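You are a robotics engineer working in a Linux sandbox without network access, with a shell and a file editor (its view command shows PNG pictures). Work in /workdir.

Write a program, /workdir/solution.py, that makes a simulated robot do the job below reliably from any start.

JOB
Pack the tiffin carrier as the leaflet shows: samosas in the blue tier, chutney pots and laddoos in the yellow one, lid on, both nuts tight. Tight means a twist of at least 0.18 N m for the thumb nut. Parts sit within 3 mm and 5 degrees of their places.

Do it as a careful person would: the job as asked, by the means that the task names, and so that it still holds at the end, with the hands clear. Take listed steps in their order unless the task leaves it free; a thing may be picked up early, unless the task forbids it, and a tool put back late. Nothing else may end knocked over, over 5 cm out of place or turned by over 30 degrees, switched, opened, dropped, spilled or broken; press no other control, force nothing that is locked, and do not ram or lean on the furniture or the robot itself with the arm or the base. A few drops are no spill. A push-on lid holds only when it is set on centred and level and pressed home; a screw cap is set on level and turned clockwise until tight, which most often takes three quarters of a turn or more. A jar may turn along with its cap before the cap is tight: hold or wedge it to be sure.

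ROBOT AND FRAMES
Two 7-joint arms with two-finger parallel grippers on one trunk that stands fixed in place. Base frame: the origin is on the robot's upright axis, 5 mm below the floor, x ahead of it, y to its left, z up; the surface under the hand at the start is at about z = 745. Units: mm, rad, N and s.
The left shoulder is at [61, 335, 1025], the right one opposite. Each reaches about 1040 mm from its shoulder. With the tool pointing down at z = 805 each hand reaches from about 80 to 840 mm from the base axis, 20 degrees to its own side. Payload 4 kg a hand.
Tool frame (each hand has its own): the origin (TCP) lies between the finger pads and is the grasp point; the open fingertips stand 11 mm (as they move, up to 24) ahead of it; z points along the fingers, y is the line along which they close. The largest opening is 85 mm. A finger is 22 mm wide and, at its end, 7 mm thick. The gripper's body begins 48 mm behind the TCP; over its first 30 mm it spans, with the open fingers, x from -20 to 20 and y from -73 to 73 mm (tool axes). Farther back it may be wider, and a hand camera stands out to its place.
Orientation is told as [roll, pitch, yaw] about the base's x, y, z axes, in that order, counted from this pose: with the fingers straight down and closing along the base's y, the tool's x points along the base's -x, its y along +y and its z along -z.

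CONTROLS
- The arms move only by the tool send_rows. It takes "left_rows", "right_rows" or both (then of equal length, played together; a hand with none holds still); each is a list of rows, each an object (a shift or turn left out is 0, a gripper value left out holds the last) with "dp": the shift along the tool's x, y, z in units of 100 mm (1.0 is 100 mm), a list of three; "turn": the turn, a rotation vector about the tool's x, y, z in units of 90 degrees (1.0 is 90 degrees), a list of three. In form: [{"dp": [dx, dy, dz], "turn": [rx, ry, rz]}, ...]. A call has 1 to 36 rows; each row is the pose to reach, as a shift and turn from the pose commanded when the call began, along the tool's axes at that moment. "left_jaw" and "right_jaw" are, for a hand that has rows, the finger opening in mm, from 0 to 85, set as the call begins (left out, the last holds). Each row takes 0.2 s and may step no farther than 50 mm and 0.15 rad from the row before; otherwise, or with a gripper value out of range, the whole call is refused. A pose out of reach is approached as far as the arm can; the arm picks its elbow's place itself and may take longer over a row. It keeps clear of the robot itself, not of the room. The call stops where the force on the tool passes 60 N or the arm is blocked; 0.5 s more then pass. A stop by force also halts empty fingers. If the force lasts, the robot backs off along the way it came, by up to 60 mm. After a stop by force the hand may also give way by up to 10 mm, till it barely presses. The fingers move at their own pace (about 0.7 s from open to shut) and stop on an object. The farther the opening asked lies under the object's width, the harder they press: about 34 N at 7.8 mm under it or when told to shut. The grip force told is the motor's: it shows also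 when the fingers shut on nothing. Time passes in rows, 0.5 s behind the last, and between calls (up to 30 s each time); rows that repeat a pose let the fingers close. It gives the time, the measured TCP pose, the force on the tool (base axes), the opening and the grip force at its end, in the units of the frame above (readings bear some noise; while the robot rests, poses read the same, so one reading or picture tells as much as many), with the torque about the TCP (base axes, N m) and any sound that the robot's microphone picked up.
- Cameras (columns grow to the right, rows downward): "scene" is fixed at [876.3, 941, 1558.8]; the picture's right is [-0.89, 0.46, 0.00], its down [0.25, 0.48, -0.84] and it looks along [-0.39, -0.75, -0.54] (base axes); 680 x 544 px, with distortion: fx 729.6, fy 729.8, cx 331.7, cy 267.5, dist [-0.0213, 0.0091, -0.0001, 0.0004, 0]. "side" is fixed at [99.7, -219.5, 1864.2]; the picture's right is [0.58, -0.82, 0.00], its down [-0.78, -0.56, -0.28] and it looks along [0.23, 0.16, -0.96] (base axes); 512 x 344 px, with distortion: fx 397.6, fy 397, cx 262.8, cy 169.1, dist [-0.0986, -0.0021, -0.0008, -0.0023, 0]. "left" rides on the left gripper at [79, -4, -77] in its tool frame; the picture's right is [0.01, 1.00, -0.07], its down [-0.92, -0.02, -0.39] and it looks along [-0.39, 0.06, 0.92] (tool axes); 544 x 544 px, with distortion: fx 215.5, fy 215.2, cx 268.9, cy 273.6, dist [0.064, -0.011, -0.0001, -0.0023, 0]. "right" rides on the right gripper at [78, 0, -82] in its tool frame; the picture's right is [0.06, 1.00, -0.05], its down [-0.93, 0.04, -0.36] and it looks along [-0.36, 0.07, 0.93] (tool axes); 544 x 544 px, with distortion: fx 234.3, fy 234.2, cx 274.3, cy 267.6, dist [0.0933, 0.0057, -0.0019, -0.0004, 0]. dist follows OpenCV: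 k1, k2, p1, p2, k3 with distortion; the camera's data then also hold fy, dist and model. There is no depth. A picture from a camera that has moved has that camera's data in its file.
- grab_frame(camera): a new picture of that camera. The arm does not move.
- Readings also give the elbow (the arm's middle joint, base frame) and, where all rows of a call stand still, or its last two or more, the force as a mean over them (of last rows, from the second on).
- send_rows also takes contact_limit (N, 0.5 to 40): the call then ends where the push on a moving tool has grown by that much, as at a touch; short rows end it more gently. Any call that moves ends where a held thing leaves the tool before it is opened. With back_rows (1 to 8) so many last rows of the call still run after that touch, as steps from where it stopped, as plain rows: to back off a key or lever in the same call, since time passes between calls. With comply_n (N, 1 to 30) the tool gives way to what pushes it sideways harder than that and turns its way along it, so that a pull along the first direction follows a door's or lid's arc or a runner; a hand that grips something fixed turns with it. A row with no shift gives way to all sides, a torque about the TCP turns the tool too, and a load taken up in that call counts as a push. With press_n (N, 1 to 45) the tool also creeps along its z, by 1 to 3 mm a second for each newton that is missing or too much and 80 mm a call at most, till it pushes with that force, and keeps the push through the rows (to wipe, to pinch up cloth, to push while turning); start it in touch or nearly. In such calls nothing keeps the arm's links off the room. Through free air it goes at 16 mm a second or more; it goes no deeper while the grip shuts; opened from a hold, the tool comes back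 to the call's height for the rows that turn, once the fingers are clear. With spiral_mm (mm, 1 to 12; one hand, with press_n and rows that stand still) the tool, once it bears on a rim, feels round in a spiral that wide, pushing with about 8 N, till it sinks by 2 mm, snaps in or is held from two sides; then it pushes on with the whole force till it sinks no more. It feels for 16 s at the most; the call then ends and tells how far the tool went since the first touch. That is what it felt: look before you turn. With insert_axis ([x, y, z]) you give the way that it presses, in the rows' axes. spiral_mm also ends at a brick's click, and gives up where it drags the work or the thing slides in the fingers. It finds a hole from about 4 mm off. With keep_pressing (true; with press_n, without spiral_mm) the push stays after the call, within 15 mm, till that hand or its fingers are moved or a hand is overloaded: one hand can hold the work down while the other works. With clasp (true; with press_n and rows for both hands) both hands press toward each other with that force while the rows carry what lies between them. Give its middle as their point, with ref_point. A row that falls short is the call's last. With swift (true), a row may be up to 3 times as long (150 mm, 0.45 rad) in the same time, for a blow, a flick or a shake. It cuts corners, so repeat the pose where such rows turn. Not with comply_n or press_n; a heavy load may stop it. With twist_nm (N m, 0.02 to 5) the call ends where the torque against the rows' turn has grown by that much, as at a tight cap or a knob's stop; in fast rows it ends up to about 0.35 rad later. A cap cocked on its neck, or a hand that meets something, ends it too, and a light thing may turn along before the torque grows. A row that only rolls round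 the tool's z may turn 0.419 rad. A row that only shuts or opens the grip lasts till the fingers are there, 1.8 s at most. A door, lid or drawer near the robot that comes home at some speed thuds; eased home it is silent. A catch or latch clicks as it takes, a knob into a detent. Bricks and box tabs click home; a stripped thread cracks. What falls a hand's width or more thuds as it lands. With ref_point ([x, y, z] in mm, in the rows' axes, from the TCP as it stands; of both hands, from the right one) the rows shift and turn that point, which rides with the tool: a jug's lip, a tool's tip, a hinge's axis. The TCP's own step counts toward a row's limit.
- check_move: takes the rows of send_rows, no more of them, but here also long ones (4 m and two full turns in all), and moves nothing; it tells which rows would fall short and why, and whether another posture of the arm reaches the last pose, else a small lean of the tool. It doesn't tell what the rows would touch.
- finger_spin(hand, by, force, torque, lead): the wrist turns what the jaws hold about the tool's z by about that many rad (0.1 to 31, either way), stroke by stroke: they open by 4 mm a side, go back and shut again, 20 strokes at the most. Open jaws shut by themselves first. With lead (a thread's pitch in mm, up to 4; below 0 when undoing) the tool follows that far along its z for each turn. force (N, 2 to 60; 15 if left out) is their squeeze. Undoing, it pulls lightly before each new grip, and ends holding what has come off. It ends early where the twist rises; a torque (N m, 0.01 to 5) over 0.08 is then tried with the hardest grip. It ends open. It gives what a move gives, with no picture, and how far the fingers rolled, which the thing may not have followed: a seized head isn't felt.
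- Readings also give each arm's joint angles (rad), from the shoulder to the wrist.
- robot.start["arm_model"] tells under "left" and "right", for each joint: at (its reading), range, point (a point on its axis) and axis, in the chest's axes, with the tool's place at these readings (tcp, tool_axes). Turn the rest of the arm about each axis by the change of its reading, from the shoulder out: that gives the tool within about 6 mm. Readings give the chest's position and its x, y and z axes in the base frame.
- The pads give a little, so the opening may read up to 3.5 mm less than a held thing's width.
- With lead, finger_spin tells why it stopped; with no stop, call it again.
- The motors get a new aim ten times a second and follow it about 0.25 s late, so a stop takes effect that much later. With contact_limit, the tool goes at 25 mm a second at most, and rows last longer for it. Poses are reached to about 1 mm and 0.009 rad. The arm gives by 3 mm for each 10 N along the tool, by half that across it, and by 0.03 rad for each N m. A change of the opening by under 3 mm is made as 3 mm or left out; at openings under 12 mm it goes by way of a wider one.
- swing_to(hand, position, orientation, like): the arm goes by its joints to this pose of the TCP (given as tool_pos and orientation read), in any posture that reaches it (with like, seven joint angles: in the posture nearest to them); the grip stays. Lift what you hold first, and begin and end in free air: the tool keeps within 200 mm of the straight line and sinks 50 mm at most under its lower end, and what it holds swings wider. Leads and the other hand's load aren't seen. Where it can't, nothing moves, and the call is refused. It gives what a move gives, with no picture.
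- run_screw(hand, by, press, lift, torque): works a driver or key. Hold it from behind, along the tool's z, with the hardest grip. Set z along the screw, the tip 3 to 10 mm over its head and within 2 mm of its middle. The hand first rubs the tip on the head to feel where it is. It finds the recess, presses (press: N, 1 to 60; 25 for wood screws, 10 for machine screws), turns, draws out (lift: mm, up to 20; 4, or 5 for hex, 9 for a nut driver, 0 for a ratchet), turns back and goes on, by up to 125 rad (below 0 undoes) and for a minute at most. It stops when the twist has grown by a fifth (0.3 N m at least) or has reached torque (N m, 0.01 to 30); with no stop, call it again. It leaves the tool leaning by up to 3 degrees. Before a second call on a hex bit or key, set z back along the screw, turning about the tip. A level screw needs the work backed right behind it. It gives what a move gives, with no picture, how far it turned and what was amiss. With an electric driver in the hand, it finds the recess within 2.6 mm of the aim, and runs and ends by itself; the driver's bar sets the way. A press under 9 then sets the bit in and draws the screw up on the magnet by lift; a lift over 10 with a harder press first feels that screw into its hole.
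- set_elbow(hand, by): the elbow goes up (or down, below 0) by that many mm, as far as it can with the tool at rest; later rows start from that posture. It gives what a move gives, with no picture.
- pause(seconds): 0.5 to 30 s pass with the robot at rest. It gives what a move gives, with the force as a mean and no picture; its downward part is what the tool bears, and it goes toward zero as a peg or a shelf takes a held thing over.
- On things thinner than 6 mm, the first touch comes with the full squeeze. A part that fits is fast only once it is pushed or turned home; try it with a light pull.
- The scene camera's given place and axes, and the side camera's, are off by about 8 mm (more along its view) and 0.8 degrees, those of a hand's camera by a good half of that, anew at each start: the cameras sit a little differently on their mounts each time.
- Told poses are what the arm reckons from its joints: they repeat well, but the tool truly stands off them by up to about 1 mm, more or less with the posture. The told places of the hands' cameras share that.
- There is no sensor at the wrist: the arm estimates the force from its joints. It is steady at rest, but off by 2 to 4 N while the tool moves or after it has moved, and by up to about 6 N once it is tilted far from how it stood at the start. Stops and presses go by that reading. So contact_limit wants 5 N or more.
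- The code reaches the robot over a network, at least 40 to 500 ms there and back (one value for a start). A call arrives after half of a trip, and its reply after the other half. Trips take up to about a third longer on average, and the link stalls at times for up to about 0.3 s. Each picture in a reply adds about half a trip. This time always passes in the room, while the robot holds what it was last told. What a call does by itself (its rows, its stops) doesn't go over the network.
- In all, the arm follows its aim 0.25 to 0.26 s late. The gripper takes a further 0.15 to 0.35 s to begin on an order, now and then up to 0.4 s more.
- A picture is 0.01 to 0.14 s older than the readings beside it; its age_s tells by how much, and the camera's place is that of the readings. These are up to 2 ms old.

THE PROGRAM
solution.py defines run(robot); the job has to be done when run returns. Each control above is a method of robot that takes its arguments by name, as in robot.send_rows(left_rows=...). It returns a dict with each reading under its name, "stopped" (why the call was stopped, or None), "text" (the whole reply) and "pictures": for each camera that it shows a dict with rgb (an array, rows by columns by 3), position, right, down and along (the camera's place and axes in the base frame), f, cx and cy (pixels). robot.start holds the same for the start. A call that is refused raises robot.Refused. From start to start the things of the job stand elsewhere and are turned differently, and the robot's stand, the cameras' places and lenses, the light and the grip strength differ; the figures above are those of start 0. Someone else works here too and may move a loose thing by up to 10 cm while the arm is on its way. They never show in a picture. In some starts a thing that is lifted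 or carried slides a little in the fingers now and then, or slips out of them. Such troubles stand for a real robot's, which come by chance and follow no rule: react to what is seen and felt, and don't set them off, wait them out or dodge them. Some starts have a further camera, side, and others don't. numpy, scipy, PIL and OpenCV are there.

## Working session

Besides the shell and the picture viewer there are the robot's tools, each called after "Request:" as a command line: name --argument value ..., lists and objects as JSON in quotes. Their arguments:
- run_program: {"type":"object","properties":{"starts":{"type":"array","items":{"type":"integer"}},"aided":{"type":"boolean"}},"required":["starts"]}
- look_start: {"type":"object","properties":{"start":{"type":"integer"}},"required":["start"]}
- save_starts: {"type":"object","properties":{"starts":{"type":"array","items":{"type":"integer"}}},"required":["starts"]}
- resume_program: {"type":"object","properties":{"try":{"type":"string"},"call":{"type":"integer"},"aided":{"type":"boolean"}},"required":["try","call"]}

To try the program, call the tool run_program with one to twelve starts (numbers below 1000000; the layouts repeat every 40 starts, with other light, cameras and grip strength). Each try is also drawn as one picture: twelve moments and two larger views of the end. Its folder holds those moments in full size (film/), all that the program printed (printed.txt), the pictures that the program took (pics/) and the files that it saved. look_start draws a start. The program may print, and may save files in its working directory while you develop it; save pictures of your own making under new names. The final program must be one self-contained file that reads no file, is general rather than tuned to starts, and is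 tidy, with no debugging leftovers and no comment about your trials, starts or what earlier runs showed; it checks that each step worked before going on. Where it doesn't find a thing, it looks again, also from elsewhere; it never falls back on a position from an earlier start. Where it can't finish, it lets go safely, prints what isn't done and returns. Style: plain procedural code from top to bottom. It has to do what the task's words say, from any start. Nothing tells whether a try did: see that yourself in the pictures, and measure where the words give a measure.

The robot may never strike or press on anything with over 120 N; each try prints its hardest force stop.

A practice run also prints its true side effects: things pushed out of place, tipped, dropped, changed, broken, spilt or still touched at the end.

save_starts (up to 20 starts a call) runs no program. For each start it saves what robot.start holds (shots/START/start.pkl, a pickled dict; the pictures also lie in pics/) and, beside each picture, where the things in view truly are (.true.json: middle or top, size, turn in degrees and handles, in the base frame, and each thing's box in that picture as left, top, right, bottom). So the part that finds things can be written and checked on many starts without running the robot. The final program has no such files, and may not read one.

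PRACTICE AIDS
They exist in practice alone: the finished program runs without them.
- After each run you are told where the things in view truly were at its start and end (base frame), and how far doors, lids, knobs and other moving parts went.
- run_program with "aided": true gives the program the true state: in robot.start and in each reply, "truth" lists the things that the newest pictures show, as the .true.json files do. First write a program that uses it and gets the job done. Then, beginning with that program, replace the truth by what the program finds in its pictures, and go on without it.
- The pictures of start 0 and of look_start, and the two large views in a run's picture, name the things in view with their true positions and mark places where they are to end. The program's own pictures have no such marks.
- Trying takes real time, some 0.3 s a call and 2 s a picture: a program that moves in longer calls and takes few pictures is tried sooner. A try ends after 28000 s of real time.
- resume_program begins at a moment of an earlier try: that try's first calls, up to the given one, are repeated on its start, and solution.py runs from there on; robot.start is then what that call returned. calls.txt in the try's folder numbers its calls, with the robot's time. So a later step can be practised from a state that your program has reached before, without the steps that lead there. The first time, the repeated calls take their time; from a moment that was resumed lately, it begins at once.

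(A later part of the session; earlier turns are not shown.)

```bash
cd /workdir && cat src/d_motion.py src/g_nuts.py src/z_debug.py
```

```text
# ---------------------------------------------------------------- moving the arms

PARK = {hand: np.array([270.0, 350.0 * SIDE[hand], 1060.0]) for hand in HANDS}


def measured(hand):
    angles = state.reading[hand + "_orientation"]
    return np.array(state.reading[hand + "_tool_pos"], float), Rotation.from_euler("xyz", angles).as_matrix() @ FINGERS_DOWN


def opening(hand):
    return state.reading[hand + "_grip_width"]


def squeeze(hand):
    return state.reading[hand + "_finger_force"]


def cruise_height():
    """The TCP height at which the hand, and anything in it, passes over the rods and the lid's handle."""
    return state.board + 36 + 132 * state.scale


def winding(hand, p, R, near=2.95):
    """How far the last joint is wound from its one end, 0 to 2 pi, with the tool in this pose."""
    turn = SIDE[hand] * (yaw_and_lean(R)[0] - bearing(p - HAND_LENGTH * R[:, 2] - SHOULDER[hand]))
    return near + wrap(turn - near)


def wound(hand, p, amount):
    """The axes of the upright tool at p with this winding."""
    return tool_axes(bearing(p - SHOULDER[hand]) + SIDE[hand] * amount)


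def reachable(hand, p, R):
    """Whether the arm takes this pose within its joints' ranges and clear of the other, parked hand."""
    wrist = p - HAND_LENGTH * R[:, 2]
    arm = wrist - SHOULDER[hand]
    length = norm(arm)
    if not 248 < length < 720 or apart(wrist, SHOULDER[hand]) < 170:
        return False
    slope = np.arcsin(arm[2] / length) - np.arccos((length ** 2 + FOREARM ** 2 - UPPER_ARM ** 2) / (2 * length * FOREARM))
    forearm = heading(bearing(arm)) * np.cos(slope) + UP * np.sin(slope)
    room = min(apart(p, PARK[OTHER[hand]]), apart(wrist, PARK[OTHER[hand]]))
    bend = np.arccos(np.clip(forearm @ R[:, 2], -1, 1))
    least_bend = 0.0 if R[2, 2] < -0.995 else 0.45
    return least_bend <= bend < 1.88 and room > 200 and 0.2 < winding(hand, p, R) < 5.65


def play(paths, jaw=None, **options):
    """Sends each of these hands through its poses, a row for each, in one call. Gives the reason if it was stopped."""
    for hand, poses in paths.items():
        p0, R0 = state.aim[hand]
        options[hand + "_rows"] = [{"dp": ((p - p0) @ R0 / 100).tolist(),
                                    "turn": (rotation_vector(R0.T @ R) / (np.pi / 2)).tolist()} for p, R in poses]
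        if jaw is not None:
            options[hand + "_jaw"] = float(np.clip(jaw, 0, 85))
    state.reading = state.robot.send_rows(**options)
    for hand, poses in paths.items():
        state.aim[hand] = measured(hand) if state.reading["stopped"] else poses[-1]
    return state.reading["stopped"]


def send(hand, poses, jaw=None, **options):
    """Sends the tool through any number of poses. Gives the reason if it was stopped."""
    poses = [pose for start, end in zip([state.aim[hand]] + poses, poses) for pose in line(start, end, 49)]
    for first in range(0, len(poses), 36):
        if play({hand: poses[first:first + 36]}, jaw, **options):
            break
    return state.reading["stopped"]


def line(start, end, step):
    """The poses along a straight move."""
    (p0, R0), (p1, R1) = start, end
    turn = rotation_vector(R1 @ R0.T)
    count = int(max(1, np.ceil(norm(p1 - p0) / step), np.ceil(norm(turn) / 0.145)))
    return [(p0 + (p1 - p0) * k / count, rotation(turn * k / count) @ R0) for k in range(1, count + 1)]


def move(hand, p, R=None, step=30, jaw=None, **options):
    """Moves straight, by step mm a row. Gives the reason if it was stopped."""
    R = state.aim[hand][1] if R is None else R
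    return send(hand, line(state.aim[hand], (p, R), step) + [(p, R)], jaw, **options)


def move_by(hand, shift, step=30, **options):
    return move(hand, state.aim[hand][0] + shift, step=step, **options)


def set_jaw(hand, jaw):
    aim = state.aim[hand]
    if send(hand, [aim] * 5, jaw):
        send(hand, [aim] * 3)


def travel(hand, p, R, jaw=None):
    """Goes up, across above everything, and down to a pose. Tells whether it got there."""
    if OTHER[hand] not in state.resting:
        park(OTHER[hand])
    state.resting.discard(hand)
    return cross(hand, p, R, jaw)


def wrist_turn(hand, p, R):
    """The turn about the vertical that takes the tool to a pose without passing the last joint's ends."""
    p0, R0 = state.aim[hand]
    now = winding(hand, p0, R0, np.pi - state.reading[hand + "_joint angles"][6])
    rough = SIDE[hand] * (winding(hand, p, R) - now)
    return rough + wrap(yaw_and_lean(R)[0] - yaw_and_lean(R0)[0] - rough)


def cross(hand, p, R, jaw=None):
    """Like travel, but leaves the other hand where it is."""
    p0, R0 = state.aim[hand]
    (yaw0, lean0), (_, lean1) = yaw_and_lean(R0), yaw_and_lean(R)
    turn = wrist_turn(hand, p, R)
    a, b = (np.r_[q[:2], max(q[2], cruise_height())] for q in (p0, p))
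    count = int(max(1, np.ceil(norm(b - a) / (35 if state.held else 48)), np.ceil((abs(turn) + norm(lean1 - lean0)) / 0.14)))
    poses = line((p0, R0), (a, R0), 30) + [(a, R0)] if a[2] > p0[2] + 1 else []
    poses += [(a + (b - a) * s, tool_axes(yaw0 + turn * s, lean0 + (lean1 - lean0) * s)) for s in np.arange(1, count + 1) / count]
    if b[2] > p[2] + 1:
        poses += [(b, R)] + line((b, R), (p, R), 25)
    stopped = send(hand, poses + [(p, R)], jaw)
    if arrived(hand, p, R):
        return True
    state.aim[hand] = measured(hand)
    if not stopped:
        unwind(hand)
    return False


def arrived(hand, p, R):
    p1, R1 = measured(hand)
    return norm(p1 - p) < 6 and norm(rotation_vector(R1 @ R.T)) < 0.05


def unwind(hand):
    """Brings an arm that fell short back to its plain posture, with the elbow up."""
    move_by(hand, max(0, cruise_height() + 60 - state.aim[hand][0][2]) * UP)
    p = PARK[hand] + [100, 0, 0]
    try:
        state.reading = state.robot.swing_to(hand=hand, position=p.tolist(), orientation=[0, 0, SIDE[hand] * 1.0],
                                             like=[0, 0.2, 0, 1.8, 0, 1.15, np.pi - 1.0])
    except state.robot.Refused:
        pass
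    state.aim[hand] = measured(hand)


def park(hand):
    cross(hand, PARK[hand], wound(hand, PARK[hand], 0.5))
    state.resting.add(hand)


def settle(hand, p, R, lever=0.0):
    """Puts the tool exactly over p. The joints stick a little, so it always comes in from the same side."""
    bias, twist = np.zeros(3), 0.0
    detour = spin(bearing(p - SHOULDER[hand])) @ [0, 4, 5]
    for _ in range(5):
        goal = (p + bias, spin(twist) @ R)
        aside = (goal[0] + detour, spin(0.03) @ goal[1])
        send(hand, line(state.aim[hand], aside, 25) + [aside] + line(aside, goal, 3.5) + [goal])
        p1, R1 = measured(hand)
        error, turn = p - p1, rotation_vector(R @ R1.T)[2]
        if norm(error[:2]) + abs(turn) * lever < 0.45:
            break
        bias, twist = bias + error, twist + turn


# ---------------------------------------------------------------- looking

def picture(hand):
    data = state.robot.grab_frame(camera=hand)["pictures"][hand]
    return make_picture(hand, data, measured(hand), opening(hand))


def view_place(target, R, ahead, aside):
    """The TCP's place at cruise height from which the camera sees the target at these slopes off the tool's axis."""
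    ray = R @ [-ahead, aside, 1]
    offset = R @ CAMERA_MOUNT
    return target - offset + ray * (cruise_height() + offset[2] - target[2]) / ray[2]


def pictures_of(hand, target, slopes, R=None):
    """Pictures of a point from above, one for each pair of slopes, from as near as the arm gets."""
    R = state.aim[hand][1] if R is None else R
    pics = []
    for ahead, aside in slopes:
        p = view_place(target, R, ahead, aside)
        outward = (p - HAND_LENGTH * R[:, 2] - SHOULDER[hand]) * [1, 1, 0]
        p += outward * (np.clip(norm(outward), 220, 675) / norm(outward) - 1)
        amount = winding(hand, p, R, winding(hand, target, R))
        if travel(hand, p, spin(SIDE[hand] * (np.clip(amount, 0.2, 5.65) - amount)) @ R):
            pics.append(picture(hand))
    return pics


def views_round(thing):
    """Close, slanting pictures of a thing from all round, as far as there is room for the hand."""
    hand = min(HANDS, key=lambda h: abs(apart(thing.p, SHOULDER[h]) - 420))
    points = obstacles(thing, thing.p)
    pics = []
    for amount in np.linspace(0.4, 5.5, 6):
        R = wound(hand, thing.p, amount)
        places = [middle(thing) - R @ [ahead, 0, height] for height in (65, 85, 110, 150) for ahead in (-50, 0, 80)]
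        places = [p for p in places if within_reach(hand, p, R) and clearance(p, R, 70, 70, points) > 8]
        if places and travel(hand, places[0], R, 70):
            pics.append(picture(hand))
    return pics


def survey(hand, shift=(0, 0, 0)):
    """Pictures of one hand's half of the work from high above."""
    pics = []
    for x, y in ((480, 320), (650, 300), (600, 80), (470, 40)):
        p = np.array([x, y * SIDE[hand], 1070.0]) + shift
        if travel(hand, p, wound(hand, p, 0.3), jaw=50):
            pics.append(picture(hand))
    return pics


def calibration_views(hand, target):
    """Pictures with the wrist turned and leaning in many ways, which tell how the camera sits on the hand."""
    pics = []
    outward = bearing(target - SHOULDER[hand])
    for amount, way, lean in ((0.8, 1.9, 0.5), (1.6, 0, 0), (2.8, -1.9, 0.5), (4.0, 1.9, 0.45), (5.0, 0, 0)):
        R = rotation(lean * heading(outward + SIDE[hand] * way + np.pi / 2)) @ wound(hand, target, amount)
        if travel(hand, view_place(target, R, 0.1, 0) - 25 * R[:, 2], R):
            pics.append(picture(hand))
    return pics


def first_look():
    """Calibrates the hand cameras on the coloured things, then finds all things and the board's height."""
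    pics = []
    for hand in HANDS:
        overview = survey(hand)
        for pic in overview:
            detect(TIERS, [pic])
            detect(("pot", "samosa"), [pic])
        depth = np.mean([t.p[0] for t in state.things] or [WORK_MIDDLE[0]])
        target = np.array([np.clip(depth + 30, 440, 560), 100 * SIDE[hand] - 40, state.board])
        pics += overview + calibration_views(hand, target)
    if state.things:
        fit(state.things, pics, (14, 10, 7, 4, 3, 2), calibrate=True)
        state.board = np.median([t.p[2] for t in state.things])
    state.things = []
    detect_all(pics)
    if state.things:
        fit(state.things, pics, (3, 2, 1.5, 1.5), calibrate=True)
        state.board = np.median([t.p[2] for t in state.things])
    state.footings = [t.p[:2] for t in state.things if abs(t.p[2] - state.board) < 3 and tilt(t) < 0.05]
    state.back = max((t.p[0] for t in state.things), default=WORK_MIDDLE[0]) + 45


def detect_all(pics, height=0.0):
    for kinds in (TIERS, ("lid",), ("frame",), SMALL):
        detect(kinds, pics, height)


def search(kind):
    """Looks over the whole work for missing things, from other places each time."""
    pics = []
    for shift in ((0, 0, 0), (-70, 40, -60), (10, -50, 0)):
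        if missing(kind):
            for hand in HANDS:
                pics += survey(hand, shift)
            if state.stack:
                locate_carrier(pics)
            for thing in [t for t in state.things if not t.packed and agreement(t, nearest_pictures(t, pics), 2) < 0.5]:
                forget(thing)
            for height in (0, 25, 50, 75, 95):
                detect_all(pics, height)
            if missing(kind):
                detect_leaning(kind, pics)
    return not missing(kind)


def forget(thing):
    state.things = [t for t in state.things if t is not thing]


def locate_carrier(pics):
    """Finds the carrier by its topmost part, and takes along all that is packed. Tells whether it was seen."""
    top = state.stack[-1]
    p, R = top.p, top.R
    if not locate(top, pics):
        return False
    turn = spin(wrap(bearing(top.R[:, 0]) - bearing(R[:, 0]), np.pi))
    top.R = turn @ R
    for thing in state.things:
        if thing.packed and thing is not top:
            thing.p, thing.R = top.p + turn @ (thing.p - p), turn @ thing.R
    frame = state.stack[0]
    if top is not frame:
        frame.p, frame.R = at(top, -SEAT[top.kind] * UP), top.R
        fit_rods(frame, pics, 0.5)
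    return True


def check_neighbours(thing, pics):
    """Finds anew the things round this one that are no longer where they were."""
    for other in state.things:
        if other is thing or (other.packed and other is not state.stack[-1]) or apart(other.p, thing.p) > 230:
            continue
        clear = [pic for pic in pics if in_view(pic, at(other, SHAPES[other.kind].parts[0][0])).mean() > 0.7]
        if clear and agreement(other, clear, 2.5) < 0.45:
            locate_carrier(pics) if other.packed else locate(other, pics)


# ---------------------------------------------------------------- tightening the nuts

THREAD_PITCH = 1.0
LONG_STROKE, SHORT_STROKE = 2.1, 0.4
SEATING_TWIST = 0.27
TIGHTENING_TWISTS = (0.3,) * 10 + (0.26,) * 6
NUT_OPENING = 37


def nut_gap(nut):
    return nut.p[2] - middle(the("lid"))[2]


def make_turner(hand, nut):
    """Where a hand stands to turn a nut, and the range in which its camera stays clear of the other hand.

    yaw is the tool's at the start of a stroke, and angle tells how far it has turned clockwise from there.
    """
    p = np.r_[nut.p[:2], middle(the("lid"))[2] + 5 + fingertip(GRIP["nut"][0])] - state.correction[hand][2]
    facing_lid = bearing(the("lid").p - nut.p)
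    excess = max(0, winding(hand, p, tool_axes(facing_lid), near=5) - 5.65)
    yaw = facing_lid - excess if hand == "left" else facing_lid + LONG_STROKE
    return SimpleNamespace(hand=hand, p=p, yaw=yaw, stroke=LONG_STROKE - excess, angle=0.0)


def turner_pose(turner, angle):
    return turner.p - THREAD_PITCH * angle / (2 * np.pi) * UP, tool_axes(turner.yaw - angle)


def reach_for_nut(turner):
    """Lowers the open fingers round a nut while the other hand stays where it is. Tells whether they got there."""
    hand = turner.hand
    turner.angle = turner.stroke / 2
    p, R = turner_pose(turner, turner.angle)
    state.resting.discard(hand)
    if not cross(hand, p + 40 * UP, R, NUT_OPENING + 3):
        return False
    settle(hand, p + 24 * UP, R)
    turner.p = turner.p + (state.aim[hand][0] - p) * [1, 1, 0]
    return not move_by(hand, -24 * UP, step=3, contact_limit=6)


def roll(turners, angles, step, jaw, **options):
    """Sets the jaws, then turns these hands together to these angles. Gives the reason if they were stopped."""
    count = 1 + int(max(abs(angle - t.angle) for t, angle in zip(turners, angles)) / step)
    paths = {t.hand: [state.aim[t.hand]] * 2 + [turner_pose(t, a) for a in np.linspace(t.angle, angle, count + 1)]
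             for t, angle in zip(turners, angles)}
    stopped = play(paths, jaw, **options)
    for t in turners:
        t.angle = wrap(t.yaw - yaw_and_lean(state.aim[t.hand][1])[0])
    return stopped


def has_nut(turner):
    return holds(turner.hand, SimpleNamespace(name="nut", width=GRIP["nut"][0] * state.scale))


def run_down(turners):
    """Turns these hands' nuts in step until one bears on the lid. Tells whether one does."""
    stroke = min(t.stroke for t in turners)
    for _ in range(int(10 * 2 * np.pi / stroke)):
        roll(turners, [0.0] * len(turners), 0.38, NUT_OPENING)
        stopped = roll(turners, [stroke] * len(turners), 0.22, 0, twist_nm=SEATING_TWIST)
        if stopped or not all(map(has_nut, turners)):
            return all(map(has_nut, turners))
    return False


def withstanding(turners, hands, twist):
    """Those of these hands whose nuts, gripped afresh, stop a stroke with this twist.

    The stroke is short, since slipping fingers would wander off the nut in a long one, and all jaws close along the
    lid's rim, so that the carrier can't swing out of them.
    """
    starts = [0.0 if t.hand == "left" else t.stroke - SHORT_STROKE for t in turners]
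    roll(turners, starts, 0.38, NUT_OPENING)
    roll(turners, starts, 0.38, 0)
    return {t.hand for t in turners if t.hand in hands and all(map(has_nut, turners))
            and "torque" in (roll([t], [t.angle + SHORT_STROKE], 0.04, 0, twist_nm=twist) or "")}


def pull_tight(turners):
    """Runs the nuts down till each withstands three twists in a row, as one may be noise. Tells whether both did."""
    loose = set(HANDS)
    for twist in TIGHTENING_TWISTS:
        if not run_down([t for t in turners if t.hand in loose]):
            return False
        firm = loose
        for _ in range(3):
            firm = firm and withstanding(turners, firm, twist)
        loose = loose - firm
        if not loose or not all(map(has_nut, turners)):
            break
    return not loose


def look_at_nuts(nuts):
    """Finds the carrier and notes which nuts are on their rods. Tells whether both are."""
    lid = the("lid")
    views = [tool_axes(bearing(lid.R[:, 0]) + side * np.pi / 2) for side in (-1, 1)]
    for hand in sorted(HANDS, key=lambda h: h in state.resting):
        pics = look_at_carrier(hand, min(views, key=lambda R: abs(winding(hand, lid.p, R) - 3.5)))
        for nut in nuts:
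            nut.packed = locate(nut, pics) and any(off_place(nut, place) < 9 for place in places_for("nut"))
        if all(nut.packed for nut in nuts):
            return True
    return False


def tighten_nuts():
    """Tightens both nuts at once, a hand on each, since one alone would lever the tiers up. Tells whether they are tight."""
    nuts = sorted((t for t in state.things if t.kind == "nut"), key=lambda t: -t.p[1])
    tight = False
    for attempt in range(5):
        if not look_at_nuts(nuts):
            return False
        tight = tight and max(map(nut_gap, nuts)) < 3
        if tight or attempt == 4:
            break
        turners = [make_turner(hand, nut) for hand, nut in zip(HANDS, nuts)]
        tight = all(map(reach_for_nut, sorted(turners, key=lambda t: t.hand in state.resting))) and pull_tight(turners)
        for hand in HANDS:
            if hand not in state.resting:
                set_jaw(hand, NUT_OPENING + 3)
                move_by(hand, 30 * UP, step=8)
    return tight


import pickle, time, traceback
_LOG=[]; _PICS=[]; _T={'truth':[]}; _N={}
np.set_printoptions(precision=1,suppress=True,linewidth=200)
_NAMES={'tiffin frame':'frame','blue tier':'blue','yellow tier':'yellow','samosa':'samosa','chutney pot':'pot','laddoo':'laddoo','tiffin lid':'lid','thumb nut':'nut'}
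def _log(*a): _LOG.append('%d %.0f p%d %s'%(_N.get('calls',0),state.reading['clock'],len(_PICS),'  '*_N.get('depth',0))+' '.join(str(x) for x in a))
def _err(t):
    H={'frame':105.6,'lid':39}.get(t.kind,SHAPES[t.kind].height); best=None
    for q in _T['truth']:
        if _NAMES.get(q['name'])!=t.kind: continue
        cc=np.array(q['centre'],float); y=np.radians(q['yaw']); c=at(t,[0,0,H/2])
        if t.kind=='samosa': y+=np.pi/2; cc-=5.65*state.scale*heading(y)
        per=SHAPES[t.kind].period
        e=np.r_[c-cc,np.degrees(wrap(bearing(t.R[:,0])-y,per)) if per else 0,q['tilt']]
        if best is None or norm(e[:3])<norm(best[:3]): best=e
    return '' if best is None else ' E%s'%best
def _d(t):
    if isinstance(t,SimpleNamespace):
        if hasattr(t,'kind'): return '%s%s y%.1f t%.1f s%.2f%s'%(t.kind,t.p,np.degrees(bearing(t.R[:,0])),np.degrees(tilt(t)),t.score,'P' if t.packed else '')+_err(t)
        if hasattr(t,'grip'): return 'way(%s c%.0f %s lean%.2f to %s%s)'%(t.hand,t.cost,t.grip.name,norm(lean_of(-t.grip.R[:,2])),t.place.anchor.kind,at(t.place.anchor,t.place.local))
        return ''
    if isinstance(t,list): return '[%d]'%len(t)
    if isinstance(t,np.ndarray): return str(t) if t.shape==(3,) else ''
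    return str(t)[:70]
def _wrap(name,enter=False,extra=None):
    if name not in globals(): return
    f=globals()[name]
    def g(*a,**k):
        if enter: _log('>'+name,*map(_d,a))
        if name in ('pack','tighten_nuts'):
            pickle.dump({k:v for k,v in vars(state).items() if k!='robot'},open('state_%d.pkl'%_N.get('calls',0),'wb'))
        _N['depth']=_N.get('depth',0)+1
        try: r=f(*a,**k)
        finally: _N['depth']-=1
        key=name+('' if r is None or (len(r) if isinstance(r,list) else r) else '!'); _N[key]=_N.get(key,0)+1
        _log(name,*([] if enter else map(_d,a)),'=',_d(r),extra(*a,**k) if extra else ''); return r
    globals()[name]=g
_wrap('nudge',True,lambda t,w:' '.join(_T.pop('sq',[])))
for _n in ('pack','push','pick_up','set_down','put_into_carrier','feel_in','search','tighten','tighten_nuts'): _wrap(_n,True)
for _n in ('locate','plan','plan_push','plan_nudge','inspect_part','forget','unwind','look_round','find_lie','find_pot_lid'): _wrap(_n)
_wrap('detect_leaning',extra=lambda k,p:_d(state.things[-1]))
_wrap('locate_carrier',extra=lambda p:_d(state.stack[0]))
_wrap('inspect',extra=lambda h,R=None:' '.join('%s%s'%(min(((t.p-at(q.anchor,q.local))@spin(bearing(q.anchor.R@q.local)) for q in places_for(t.kind)),key=norm),'P' if t.packed else '-') for t in state.things if t.kind in CONTENTS[state.stack[-1].kind] and apart(t.p,the('frame').p)<100)+_rel())
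_wrap('fit_in_hand',extra=lambda h,p:'%s in%s'%(_d(state.held),state.in_hand[0]))
_ms=mean_squeeze
def mean_squeeze(h,n):
    f=_ms(h,n); _T.setdefault('sq',[]).append(('L%.2f' if n>4 else '%.1f')%f); return f
_wrap('lift_gently',extra=lambda h,w:'D%.2f %s'%(w-_T['jaw'],' '.join(_T.pop('sq',[]))))
_wrap('settle',extra=lambda h,p,R,l=0:'e%s %s'%(measured(h)[0]-p,rotation_vector(measured(h)[1]@R.T)*1e3))
_wrap('first_look',extra=lambda:'scale %.3f board %.1f\n'%(state.scale,state.board)+'\n'.join(map(_d,state.things)))
def _tr(*a):
    tr=_T['truth']; f=[q for q in tr if 'frame' in q['name']]
    if not f: return ''
    f=f[0]; Rf=spin(np.radians(f['yaw']))
    return 'TRUE %s y%s nuts%s %s'%(f['centre'][:2],f['yaw'],[(q['centre'][2],(q['yaw']-f['yaw'])%360) for q in sorted(tr,key=lambda q:-q['centre'][1]) if 'nut' in q['name'] and 'thumb' in q['name']],[q['foot_top_z'] for q in tr if q['name'] in ('yellow tier','tiffin lid')])
def _probe(ts,an,step,jaw,**k):
    o=' '.join('%s a%.2f T%.2f F%.0f w%.0f'%(t.hand[0],t.angle,state.reading[t.hand+'_torque'][2],norm(state.reading[t.hand+'_wrist_force']),opening(t.hand)) for t in ts)
    return o+' '+str(k.get('twist_nm',''))
_wrap('roll',extra=_probe); _wrap('reach_for_nut'); _wrap('run_down'); _wrap('pull_tight')
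_wrap('look_at_nuts',extra=lambda n:'gaps%s '%(np.array([nut_gap(t) for t in n]))+_tr())
_let_go=let_go
def let_go(hand,grip):
    t=state.held; p,R=measured(hand); _T['rel']=(t,p+R@state.in_hand[0],R*[1,-np.sign(state.in_hand[0][1]),1]); _let_go(hand,grip)
def _rel():
    if 'rel' not in _T: return ''
    if _T['rel'][0].kind=='frame': return ''
    t,p,R=_T.pop('rel'); g=min((at(q.anchor,q.local) for q in places_for(t.kind)),key=lambda g:norm(g-p))
    return ' REL aim%s fall%s'%((p-g)@R,(t.p-p)@R)
_cross=cross
def cross(hand,p,R,jaw=None):
    global _goal
    _goal=(p,R); return _cross(hand,p,R,jaw)
_arrived=arrived
def arrived(hand,p,R):
    r=_arrived(hand,p,R)
    if not r: _log('SHORT',hand,p,measured(hand)[0],rotation_vector(measured(hand)[1]@R.T)*1e3,state.reading[hand+'_joint angles'],reachable(hand,p,R),'%.2f'%winding(hand,p,R))
    return r
class _Robot:
    def __init__(s,r): s.r=r; s.start=r.start; s.Refused=r.Refused
    def __getattr__(s,n):
        def f(**k):
            if _N.get('calls',0)>_T.get('limit',2200) or state.__dict__.get('reading',s.start)['clock']-s.start['clock']>_T.get('tlimit',4200): raise RuntimeError('LIMIT')
            r=getattr(s.r,n)(**k); _N['calls']=_N.get('calls',0)+1
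            if n=='grab_frame':
                h=k['camera']; _T['truth']=r.get('truth',[]); c={a:b for a,b in r['pictures'][h].items() if a!='rgb'}
                c.update(tool=measured(h),jaw=opening(h),hand=h,truth=_T['truth'],call=_N['calls'],things=pickle.dumps((state.things,state.held,state.stack))); _PICS.append(c)
            elif n!='check_move':
                h=k.get('hand') or ('left' if 'left_rows' in k else 'right'); o={a:(round(b,1) if isinstance(b,float) and b>1 else b) for a,b in k.items() if not a.endswith('rows')}
                _T['jaw']=k.get(h+'_jaw',_T.get('jaw')); tail=r['text'].split(']]')[-1].strip()
                if tail or r['stopped'] or (o and (len(k.get(h+'_rows',[]))<=4 or list(o)!=[h+'_jaw'])):
                    _log('.',h[0],o,r[h+'_tool_pos'],'F',r[h+'_wrist_force'],'T',r[h+'_torque'][2],'j%.2f'%r[h+'_joint angles'][6] if n=='finger_spin' else '','w',r[h+'_grip_width'],r[h+'_finger_force'],(tail or r['stopped'] or '')[:150].replace('\n',' '))
            return r
        return f
_do_job=do_job
def do_job():
    try: _do_job()
    except Exception: _LOG.append(traceback.format_exc()); print(traceback.format_exc()[-500:]); raise
_run=run
def run(robot):
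    t0=time.process_time()
    try: _run(_Robot(robot))
    except Exception: _LOG.append(traceback.format_exc()); print(traceback.format_exc()[-500:])
    open('log.txt','w').write('\n'.join(_LOG)+'\n')
    pickle.dump((_PICS,{k:v for k,v in vars(state).items() if k!='robot'}),open('dbg.pkl','wb'))
    print('cpu %.0f'%(time.process_time()-t0),{k:v for k,v in _N.items() if '!' in k or k in('settle','search','unwind','set_down','look_round')})
```

```bash
cd /workdir && cat src/e_plan.py; cat ev.py; cat dl.sh nl.sh fl.sh lg.sh
```

```text
# ---------------------------------------------------------------- choosing grips and places

# For each grip: the width between the fingers, the play added to take hold and the play added to let go.
GRIP = {"samosa": (44.2, 13, 3), "laddoo": (35.1, 14, 4), "pot": (40.9, 13, 4), "nut": (24.7, 13, 10),
        "cross": (25.5, 10, 9), "wall": (3.8, 16, 12), "lid": (12.8, 22, 14), "frame": (5.8, 26, 18)}


def in_carrier(thing):
    return thing.kind in DELICATE and bool(state.stack) and apart(thing.p, state.stack[0].p) < TIER_INSIDE


def grips(thing):
    """The ways to take a thing: the tool's pose, the jaw's openings and how much each way is disliked."""
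    kind, axes = thing.kind, thing.R
    pitches = [(0, a, 0) for a in (0, -0.2, 0.2, -0.4, 0.4)]
    if kind in TIERS:
        diagonals = np.radians([135, 45] if kind == "blue" else [135])
        holds = [("cross", (0, 0, TIER_FLOOR), a, -2.4, pitches[:1], 0) for a in diagonals]
        holds += [("wall", 73.5 * heading(a) + 31 * UP, a, 9, pitches, 60) for a in np.radians([50, 90, 130, -50, -90, -130])]
    elif kind == "lid":
        holds = [(kind, (0, 0, 32.3), 0, 12, [(a, b, 0) for a in (0, -0.15, 0.15, -0.3, 0.3) for _, b, _ in pitches], 0)]
    elif kind == "frame":
        holds = [(kind, (side * ROD_SPAN, 0, 68), 0, 17, pitches, 0) for side in (-1, 1)]
    elif kind == "samosa":
        holds = [(kind, 5.6 * heading(a) + 10.4 * UP, a, 3.9, pitches, 0) for a in np.radians([0, 120, 240])]
    else:
        height, depth = {"pot": (28, 10), "laddoo": (13.6, 5), "nut": (7, 3.8)}[kind]
        lean = lean_of(thing.R[:, 2])
        axes = rotation(lean)
        ways = bearing(lean) + np.arange(1 if np.sin(norm(lean)) > 0.6 else 12) * np.pi / 12
        if norm(lean) > 0.1:
            pitches = [(0, side * norm(lean) + a, 0) for side in (-1, 1) for a in np.linspace(-0.9, 0.9, 13)]
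        if norm(lean) > 0.7:
            height, depth = SHAPES[kind].height / 2, 5
        holds = [(kind, height * UP, a, depth, pitches, 0) for a in ways]
    options = []
    for name, point, closing, depth, leans, dislike in holds:
        width, to_take, to_release = GRIP[name]
        to_take = 7 if in_carrier(thing) else to_take
        width *= 1 if name == "cross" else state.scale
        for flip in (-1, 1):
            for lean in leans:
                R = axes @ tool_axes(closing + flip * np.pi / 2, lean)
                slant = norm(lean_of(-R[:, 2]))
                if slant < 1.0:
                    p = at(thing, point) + R[:, 2] * (depth - (kind == "nut") * 8 * slant - fingertip(width))
                    options.append(SimpleNamespace(name=name, p=p, R=R, width=width, take=width + to_take,
                                                   release=width + to_release, cost=dislike + 60 * slant))
    return options


def clearance(p, R, shut, jaw, points):
    """How near the gripper and its camera get to any of these points, coming along the tool's axis and closing."""
    x, y, z = ((points - p) @ R).T
    y, tip, inner, half = np.abs(y), fingertip(shut), shut / 2, jaw / 2
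    pieces = [(-11, 11, inner, half + 7, tip), (-11, 11, inner, half + 10, tip - 19),
              (-14, 14, inner, half + 16, tip - 32), (-20, 20, inner, half + 32, tip - 42),
              (-20, 20, 0, 74, -48), (-46, 46, 0, 50, -76), (20, 108, 0, 30, -62)]
    gaps = [np.max([x0 - x, x - x1, y0 - y, y - y1, z - end], 0) for x0, x1, y0, y1, end in pieces]
    return np.min(gaps, initial=50)


def drop_height(p, R, grip, points):
    """From how high food has to be let go for the fingers to stay clear of the dividers and the other food."""
    return next((h for h in np.arange(0.5, 14, 0.5) if clearance(p + h * UP, R, grip.width, grip.release, points) > 1.2),
                np.inf)


def height_of_hand(p, R, jaw):
    """The height of the lowest corner of the fingers, or of the gripper and its camera less a margin."""
    corners = [box((-11, 11), (-jaw / 2 - 7, jaw / 2 + 7), (fingertip(jaw),)), box((-60, 120), (-45, 45), (-55,))]
    return (p + np.vstack(corners) @ R.T)[:, 2].min()


def obstacles(thing, centre):
    """Points on the other things round a place."""
    near = [t for t in state.things if t is not thing and apart(t.p, centre) < 240]
    return np.vstack([np.zeros((0, 3))] + [at(t, SHAPES[t.kind].surface) for t in near])


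def crowding(p, R, grip, points, floor):
    """A cost for a tight spot, and for the camera's standing towards the leaflet; infinite where the hand touches."""
    gap = clearance(p, R, grip.width, grip.take, points)
    if gap < 0.5 or height_of_hand(p, R, grip.width) < floor + 0.5:
        return np.inf
    rear = max(q[0] - 0.55 * (q[2] - state.board) for q in (p + R @ [108, 0, -62], p - 150 * R[:, 2] + [50, 0, 0]))
    return 200 / gap * (gap < 20) + 2 * max(0, rear - state.back)


def make_place(anchor, local, yaw=None, closing=None):
    """A place for a thing, in an anchor's axes: its turn there, or for round things the way the jaws should close."""
    return SimpleNamespace(anchor=anchor, local=np.array(local, float), yaw=yaw, closing=closing)


def spot_on_board(p, yaw=None):
    return make_place(make_thing("board", (p[0], p[1], state.board), np.eye(3)), (0, 0, 0), yaw)


def turns_into(thing, grip, place):
    """The rotations that take a gripped thing into a place."""
    lean = lean_of(thing.R[:, 2] if tilt(thing) < 2.5 else -grip.R[:, 2])
    upright = rotation(-heading(bearing(lean)) * min(tilt(thing), 1.25))
    base = bearing(place.anchor.R[:, 0])
    if place.yaw is not None:
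        angles = base + place.yaw - bearing(upright @ thing.R[:, 0]) + np.arange(0, 6.2, SHAPES[thing.kind].period)
    elif place.closing is not None:
        angles = base + place.closing - bearing(upright @ grip.R[:, 1]) + np.array([0, np.pi])
    else:
        angles = np.arange(8) * np.pi / 4
    return [spin(a) @ upright for a in angles]


def within_reach(hand, p, R):
    return reachable(hand, p, R) and reachable(hand, np.r_[(p - 50 * R[:, 2])[:2], cruise_height()], R)


def plan(thing, places):
    """The best hand, grip and turn for taking a thing to one of these places, or None."""
    points, floor = obstacles(thing, thing.p), lowest(thing)
    picks = []
    for grip in grips(thing):
        hands = [hand for hand in HANDS if within_reach(hand, grip.p, grip.R)]
        cost = grip.cost + crowding(grip.p, grip.R, grip, points, floor) if hands else np.inf
        picks += [(cost + apart(grip.p, SHOULDER[hand]) / 40 + 6 * (hand in state.resting)
                   + state.random.uniform(0, 1 + 25 * state.setbacks), hand, grip) for hand in hands]
    surroundings = [obstacles(thing, at(place.anchor, place.local)) for place in places]
    best = SimpleNamespace(cost=np.inf, pick_cost=np.inf)
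    for pick_cost, hand, grip in sorted(picks, key=lambda pick: pick[0]):
        if pick_cost >= best.cost - 2 or pick_cost > best.pick_cost + 15:
            break
        for number, (place, points) in enumerate(zip(places, surroundings)):
            packing = place.anchor.kind != "board"
            for turn in turns_into(thing, grip, place):
                R = turn @ grip.R
                p = at(place.anchor, place.local + SHAPES[thing.kind].waist * UP) + turn @ (grip.p - middle(thing))
                if (packing and thing.kind in SMALL and R[2, 2] > -0.999) or not within_reach(hand, p, R):
                    continue
                if packing:
                    cost = 4 * (R[:, 0] @ (p - place.anchor.p) > 10) + 4 * drop_height(p, R, grip, points)
                else:
                    cost = number + crowding(p, R, grip, points, state.board - 1)
                cost += pick_cost + 0.5 * abs(winding(hand, p, R) - winding(hand, grip.p, grip.R))
                if cost < best.cost:
                    best = SimpleNamespace(cost=cost, pick_cost=pick_cost, hand=hand, grip=grip, place=place, R=R)
    return best if best.cost < np.inf else None


def plan_nudge(thing, place):
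    """The best hand and high, light grip for sliding food that lies a little off into its place, or None."""
    goal = at(place.anchor, place.local)
    if thing.kind == "samosa":
        turn = spin(wrap(bearing(place.anchor.R[:, 0]) + place.yaw - bearing(thing.R[:, 0]), SHAPES["samosa"].period))
        width, offset, ways = 38.6, 5.1, bearing(thing.R[:, 0]) + np.radians([0, 120, 240])
    else:
        turn = np.eye(3)
        width, offset, ways = 35.0, 0.0, bearing(goal - place.anchor.p) + np.radians([90, 80, 100])
    points = obstacles(thing, goal)
    width *= state.scale
    options = []
    for way in ways:
        reach = state.scale * (offset * heading(way) + 15 * UP) + fingertip(width) * UP
        p = np.r_[thing.p[:2], goal[2]] + reach
        for hand, R in ((hand, tool_axes(way + flip * np.pi / 2)) for hand in HANDS for flip in (-1, 1)):
            ends = [(p, R), (goal + turn @ reach, turn @ R)]
            gap = min(clearance(*end, width, width + 6, points) for end in ends)
            if gap > -1.5 and all(within_reach(hand, *end) for end in ends):
                cost = -10 * min(gap, 1.5) + 6 * (hand in state.resting) + state.random.uniform(0, 1 + 5 * state.setbacks)
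                options.append(SimpleNamespace(cost=cost, hand=hand, width=width, p=p, R=R, goal=ends[1]))
    return min(options, key=lambda option: option.cost, default=None)


def plan_push(thing, place):
    """The best hand and line for the shut fingers to push food that has fallen into a tier towards its place, or None."""
    points, own = obstacles(thing, thing.p), at(thing, SHAPES[thing.kind].surface)
    shift = (at(place.anchor, place.local) - middle(thing)) * [1, 1, 0]
    centre = np.r_[middle(thing)[:2], at(place.anchor, DIVIDER_TOP * UP)[2] + fingertip(0)]
    options = []
    for swerve, lift, quarter in product((0, -0.4, 0.4, -0.8, 0.8, -1.1, 1.1), (3, 7, 11), range(4)):
        way = heading(bearing(shift) + swerve)
        R = tool_axes(bearing(way) + quarter * np.pi / 2)
        starts = [centre + lift * UP - back * way for back in range(50, 10, -1)]
        p = next((p - 3 * way for p in starts if clearance(p, R, 0, 0, own) < 0), None)
        if p is not None and clearance(p, R, 0, 0, points) > 1:
            length = 3 + max(norm(shift) * np.cos(swerve), 3)
            cost = 20 * abs(swerve) + lift + 8 * (quarter % 2 == 0) + state.random.uniform(0, 1 + 5 * state.setbacks)
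            options += [SimpleNamespace(cost=cost + 6 * (hand in state.resting), hand=hand, p=p, R=R, shift=length * way)
                        for hand in HANDS if within_reach(hand, p, R) and clearance(p + length * way, R, 0, 0, points) > 0]
    return min(options, key=lambda option: option.cost, default=None)


def board_grid(margin):
    """Points that lie this far inside the area spanned by the things that stood level on the board."""
    hull = cv2.convexHull(np.array(state.footings, np.float32))
    x, y, width, depth = cv2.boundingRect(hull)
    return np.array([(a, b, state.board) for a in range(x, x + width, 8) for b in range(y, y + depth, 8)
                     if cv2.pointPolygonTest(hull, (float(a), float(b)), True) > margin]).reshape(-1, 3)


def distance_to(thing, points):
    """How far points are from a thing's footprint, ears included."""
    distance = apart(points, thing.p) - state.scale * (28 if thing.kind == "samosa" else SHAPES[thing.kind].radius)
    if thing.kind in LARGE:
        for side in (-1, 1):
            distance = np.minimum(distance, apart(points, at(thing, (side * ROD_SPAN, 0, 0))) - 12)
    return distance


def stretch(points):
    """The distance from the farther shoulder."""
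    return np.maximum(*(apart(points, SHOULDER[hand]) for hand in HANDS))


def free_spots(thing, reserved=(), avoid=()):
    """The best free spots on the board to set a thing down, where both hands reach it if that can be."""
    grid = board_grid(14)
    radius = state.scale * (98 if thing.kind in LARGE else 28)
    others = [t for t in state.things if t is not thing] + list(reserved)
    room = np.min([distance_to(t, grid) - 12 * (t.kind == "frame") for t in others], 0) - radius
    nearest = np.minimum(*(apart(grid, SHOULDER[hand]) for hand in HANDS))
    cost = -np.minimum(room, 30) + 0.3 * np.maximum(stretch(grid) - 660, 0) + apart(grid, thing.p) / 50
    spots = []
    for i in np.argsort(cost):
        if room[i] > 3 and 270 < nearest[i] < 680 and len(spots) < 8 and all(apart(grid[i], p) > 35 for p in [*spots, *avoid]):
            spots.append(grid[i])
    return [spot_on_board(p) for p in spots]
import sys,glob,pickle,numpy as np
np.set_printoptions(precision=1,suppress=True,linewidth=200)
def hd(a): return np.array([np.cos(a),np.sin(a)])
def errs(tr,s):
    g=lambda n:[q for q in tr if q['name']==n]; out={}
    for n,tier,angs,r in (('samosa','blue tier',(45,135,225,315),42.2),('chutney pot','yellow tier',(45,225),43.35),('laddoo','yellow tier',(135,315),43.0)):
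        T=g(tier)
        if not T: continue
        T=T[0]
        for q in g(n):
            c=np.array(q['centre'][:2],float)-T['centre'][:2]; y=q['yaw']+90
            if n=='samosa': c-=5.65*s*hd(np.radians(y))
            if np.hypot(*c)>75 or not -12<q['centre'][2]-T['centre'][2]<8: continue
            a=min(angs,key=lambda a:np.hypot(*(c-r*s*hd(np.radians(a+T['yaw']))))); b=np.radians(a+T['yaw']); e=c-r*s*hd(b)
            out[n[0]+str(a)]=np.array([e@hd(b),e@hd(b+np.pi/2),(y-a-T['yaw']+60)%120-60 if n=='samosa' else 0,q['tilt']])
    return out
for pat in sys.argv[1:]:
  for d in sorted(glob.glob('/workdir/runs/'+pat+('' if 'start' in pat else '*'))):
    P,S=pickle.load(open(d+'/dbg.pkl','rb')); last={}; hist={}; ev=[]
    for c in P:
        for k,e in errs(c['truth'],S['scale']).items():
            if k in last and (np.hypot(*(e-last[k])[:2])>2.3 or abs(e-last[k])[2:].max()>2.5): ev.append('  call %d %s %s -> %s'%(c['call'],k,last[k],e)); hist[k]=[]; last[k]=e
            last.setdefault(k,e); hist.setdefault(k,[]).append(e)
    F={k:np.mean(v[-12:],0) for k,v in hist.items()}
    print(d[14:],' '.join('%s %.1f/%.0f%s'%(k[0],np.hypot(*e[:2]),abs(e[2:]).max(),'!!' if np.hypot(*e[:2])>2.7 or abs(e[2:]).max()>4 else '') for k,e in F.items()))
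    if ev: print('\n'.join(ev[:12]))
#!/bin/sh
./lg.sh $1 ${2:-0} ${3:-9999} 400 | grep -vE 'settle|fit_in_hand|lift_gently|_jaw|contact_limit.*[0-9] *$|look_round|>set_down|>feel_in|>nudge|>push|put_into_carrier|P E.*True|^[a-z]' | sed -e "s/^\([0-9]*\) [0-9]* /\1 /; s/{'contact_limit': \([0-9]*\)}/lim\1/; s/; the commanded.*//; s/\([0-9][0-9]*\)\.[0-9]\?\([] ]\)/\1\2/g" | awk '{k=$1 $3 $NF; if(k!=p || $3!="locate") print; p=k}' | cut -c1-${4:-140}
#!/bin/sh
awk '/>tighten_nuts/{f=1} f' $(ls -d runs/$1* | head -1)/log.txt | grep -vE 'settle|contact_limit|locate|_jaw|0.38 (37|0) = None' | sed -e "s/\.0\([],) ]\)/\1/g; s/  */ /g; s/^\([0-9]*\) \([0-9]*\) p[0-9]* /\1 \2 /; s/roll \[.\] \[.\]//; s/stopped in row \([0-9]*\) (\(.\)[a-z]* hand): the torque grew by the amount asked; [a-z]*/TQ\2/; s/look_at_nuts.*= True/look/" | cut -c1-${2:-170}
#!/bin/sh
./lg.sh $1 $2 $3 400 | sed -e "s/{'\(left\|right\)_jaw': \([0-9.]*\)} \[[^]]*\] F \[[^]]*\] T [-0-9.]*/jaw \2/; s/^\([0-9]*\) [0-9]* /\1 /; s/{'contact_limit': \([0-9]*\)}/lim\1/; s/; the commanded.*//" | cut -c1-${4:-150}
#!/bin/sh
# lg.sh run from to
awk -v a=${2:-0} -v b=${3:-99999} '$1+0>=a && $1+0<=b' $(ls -d runs/$1* | head -1)/log.txt | grep -vE 'locate_carrier.*= True|>put_into|>pick_up|(pick_up|put_into_carrier|feel_in|pack) = True|locate (blue|yellow|frame|lid).*P E.*True|locate (blue|yellow|frame|lid).*P \[.*True' | sed -e 's/\[ */[/g; s/  */ /g; s/stopped in row/STOP/; s/the force on the tool changed.*/contact/' | uniq | cut -c1-${4:-170}
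```

```bash
cd /workdir && grep -n "inspect \|nudge\|find_lie\|>pack" runs/034_start3/log.txt | cut -c1-220 | sed -n 1,60p
```

```text
29:58 116 p24 >pack blue
33:62 120 p26   inspect right  = True 
52:89 165 p32 >pack samosa
72:126 214 p41   inspect right = True [-0.1 -1.2 -0.9]P REL aim[-0.1 -0.2 -7.9] fall[-0.5  1.3  8.8]
93:158 260 p50   inspect right = True [-0.1 -1.3 -0.7]P [-0.5 -1.3  0.2]P REL aim[ 0.8  1.5 -7.5] fall[-1.1 -0.1  7.3]
134:227 368 p68   inspect right = True [-0.3 -1.2 -0.9]P [ 0.  -1.3 -0.2]P [-0.5 -0.1 -0.5]P REL aim[ -0.2  -0.7 -10.3] fall[ 0.7  0.9 10.8]
157:268 423 p77   inspect right = True [ 0.1 -1.2 -0.8]P [-1.5 -0.  -0.5]P [-0.4 -1.3 -0.5]P [-0.5  0.2 -0.7]P REL aim[ -0.2   0.2 -11.1] fall[ 1.5  0.6 11.7]
159:268 423 p77 >pack yellow
167:272 428 p79   inspect right  = True [-0.3 -1.2 -0.9]P [-1.2  0.4 -1. ]P [-0.1 -1.5 -0.1]P [-0.5 -0.  -0.9]P
186:299 472 p85 >pack pot
206:328 514 p94   inspect right = True [ 0.1  0.6 -0.4]P REL aim[-0.1  0.3 -0.3] fall[-0.   0.3  0.7]
227:358 558 p103   inspect left = True [ 0.2  0.6 -0.8]P [ 0.7 -0.1 -0.7]P REL aim[-0.1 -0.  -0.1] fall[-0.5  0.1  0.8]
229:358 558 p103 >pack laddoo
251:394 607 p112   inspect right = True [-0.1 -0.2 -0.5]P [-0.1  0.6 -0.5]P [ 0.5 -0.1 -0.3]P REL aim[-0.2  0.5 -1.3] fall[ 0.3 -0.6  1.8]
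274:427 653 p121   inspect left = True [ 0.1  0.  -0.3]P [-0.2 -0.1 -0.4]P [ 0.3  0.5 -0.5]P [ 0.3  0.  -0.1]P REL aim[-0.4  0.1  0.1] fall[0.6 0.  0.3]
276:427 653 p121 >pack lid
284:431 657 p123   inspect left  = True [ 0.9  1.7 -5.5]- [-0.3  0.1  0. ]P [ 0.4  0.5 -0.8]P [ 0.4  0.  -0.4]P
286:431 657 p123 >pack laddoo
288:444 683 p129   find_lie laddoo[ 484.7 -144.5  808.6] y-64.3 t0.0 s0.81 E[-0.3 -0.5 -0.5  0.   0. ] [6] = None 
289:444 683 p129   plan_nudge laddoo[ 484.7 -144.5  808.6] y-64.3 t0.0 s0.81 E[-0.3 -0.5 -0.5  0.   0. ]  =  
290:444 683 p129   >nudge laddoo[ 484.7 -144.5  808.6] y-64.3 t0.0 s0.81 E[-0.3 -0.5 -0.5  0.   0. ] 
300:488 740 p132     inspect right = True [-0.4 -0.2 -0.6]P [ 0.2 -0.  -0.6]P [ 0.   0.5 -0.4]P [ 0.5 -0.1 -0.6]P
301:488 740 p132   nudge = True 
303:488 740 p132 >pack lid
311:492 744 p134   inspect right  = True [-0.1 -1.6 -4.3]- [-0.1 -0.1 -0.4]P [-0.1  0.5 -0.2]P [ 0.5 -0.1 -0.3]P
313:492 744 p134 >pack laddoo
315:504 770 p140   find_lie laddoo[ 485.  -144.2  808.4] y-59.1 t0.0 s0.80 E[-0.  -0.2 -0.7  0.   0. ] [6] = None 
316:504 770 p140   plan_nudge laddoo[ 485.  -144.2  808.4] y-59.1 t0.0 s0.80 E[-0.  -0.2 -0.7  0.   0. ]  =  
317:504 770 p140   >nudge laddoo[ 485.  -144.2  808.4] y-59.1 t0.0 s0.80 E[-0.  -0.2 -0.7  0.   0. ] 
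327:538 816 p143     inspect right = True [-0.3 -0.8 -0.7]P [ 0.2 -0.1 -0.8]P [ 0.1  0.4 -0.5]P [ 0.5 -0.  -0.4]P
328:538 816 p143   nudge = True 
330:538 816 p143 >pack lid
338:542 820 p145   inspect right  = True [ 0.2 -2.3 -4.3]- [ 0.  -0.  -0.5]P [-0.   0.5 -0.5]P [ 0.5 -0.  -0.2]P
340:542 820 p145 >pack laddoo
342:554 846 p151   find_lie laddoo[ 484.5 -143.8  808.5] y-50.5 t0.0 s0.80 E[ 0.5  0.2 -0.6  0.   0. ] [6] = None 
343:554 846 p151   plan_nudge laddoo[ 484.5 -143.8  808.5] y-50.5 t0.0 s0.80 E[ 0.5  0.2 -0.6  0.   0. ]  =  
344:554 846 p151   >nudge laddoo[ 484.5 -143.8  808.5] y-50.5 t0.0 s0.80 E[ 0.5  0.2 -0.6  0.   0. ] 
354:585 889 p154     inspect right = True [-0.3 -0.6 -0.7]P [ 0.1 -0.1 -0.7]P [-0.   0.5 -0.4]P [ 0.5 -0.  -0.5]P
355:585 889 p154   nudge = True 
357:585 889 p154 >pack lid
365:589 893 p156   inspect right  = True [ 0.2 -1.5 -3.8]- [ 0.1 -0.  -1.2]P [ 0.2  0.3 -0.9]P [ 0.8 -0.  -0.8]P
367:589 893 p156 >pack laddoo
369:601 918 p162   find_lie laddoo[ 484.7 -144.2  808.5] y-47.1 t0.0 s0.83 E[ 0.7 -0.2 -0.6  0.   0. ] [6] = None 
370:601 918 p162   plan_nudge laddoo[ 484.7 -144.2  808.5] y-47.1 t0.0 s0.83 E[ 0.7 -0.2 -0.6  0.   0. ]  =  
371:601 918 p162   >nudge laddoo[ 484.7 -144.2  808.5] y-47.1 t0.0 s0.83 E[ 0.7 -0.2 -0.6  0.   0. ] 
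381:631 960 p165     inspect right = True [-0.1 -0.5 -0.8]P [ 0.1 -0.1 -0.7]P [ 0.1  0.4 -0.5]P [ 0.6  0.  -0.6]P
382:631 960 p165   nudge = True 
384:631 960 p165 >pack lid
392:635 964 p167   inspect right  = True [ 0.1 -1.5 -3.7]- [ 0.1 -0.  -0.9]P [ 0.   0.5 -0.4]P [ 0.6 -0.  -0.5]P
394:635 964 p167 >pack laddoo
396:647 990 p173   find_lie laddoo[ 484.7 -143.9  808.5] y-52.2 t0.0 s0.82 E[ 0.7  0.1 -0.6  0.   0. ] [6] = None 
397:647 990 p173   plan_nudge laddoo[ 484.7 -143.9  808.5] y-52.2 t0.0 s0.82 E[ 0.7  0.1 -0.6  0.   0. ]  =  
398:647 990 p173   >nudge laddoo[ 484.7 -143.9  808.5] y-52.2 t0.0 s0.82 E[ 0.7  0.1 -0.6  0.   0. ] 
408:684 1041 p176     inspect right = True [ 0.7  0.1 -0.7]P [ 0.2 -0.1 -0.7]P [ 0.   0.4 -0.4]P [ 0.5 -0.1 -0.5]P
409:684 1041 p176   nudge = True 
411:684 1041 p176 >pack lid
419:688 1045 p178   inspect right  = True [ 0.9 -1.1 -4.1]- [-0.  -0.1 -0.3]P [-0.1  0.5 -0.3]P [ 0.4 -0.2 -0.2]P
421:688 1045 p178 >pack laddoo
423:700 1070 p184   find_lie laddoo[ 484.4 -145.2  808.5] y-60.8 t0.0 s0.80 E[ 0.4 -0.2 -0.6  0.   0. ] [6] = None 
424:700 1070 p184   plan_nudge laddoo[ 484.4 -145.2  808.5] y-60.8 t0.0 s0.80 E[ 0.4 -0.2 -0.6  0.   0. ]  =  
```

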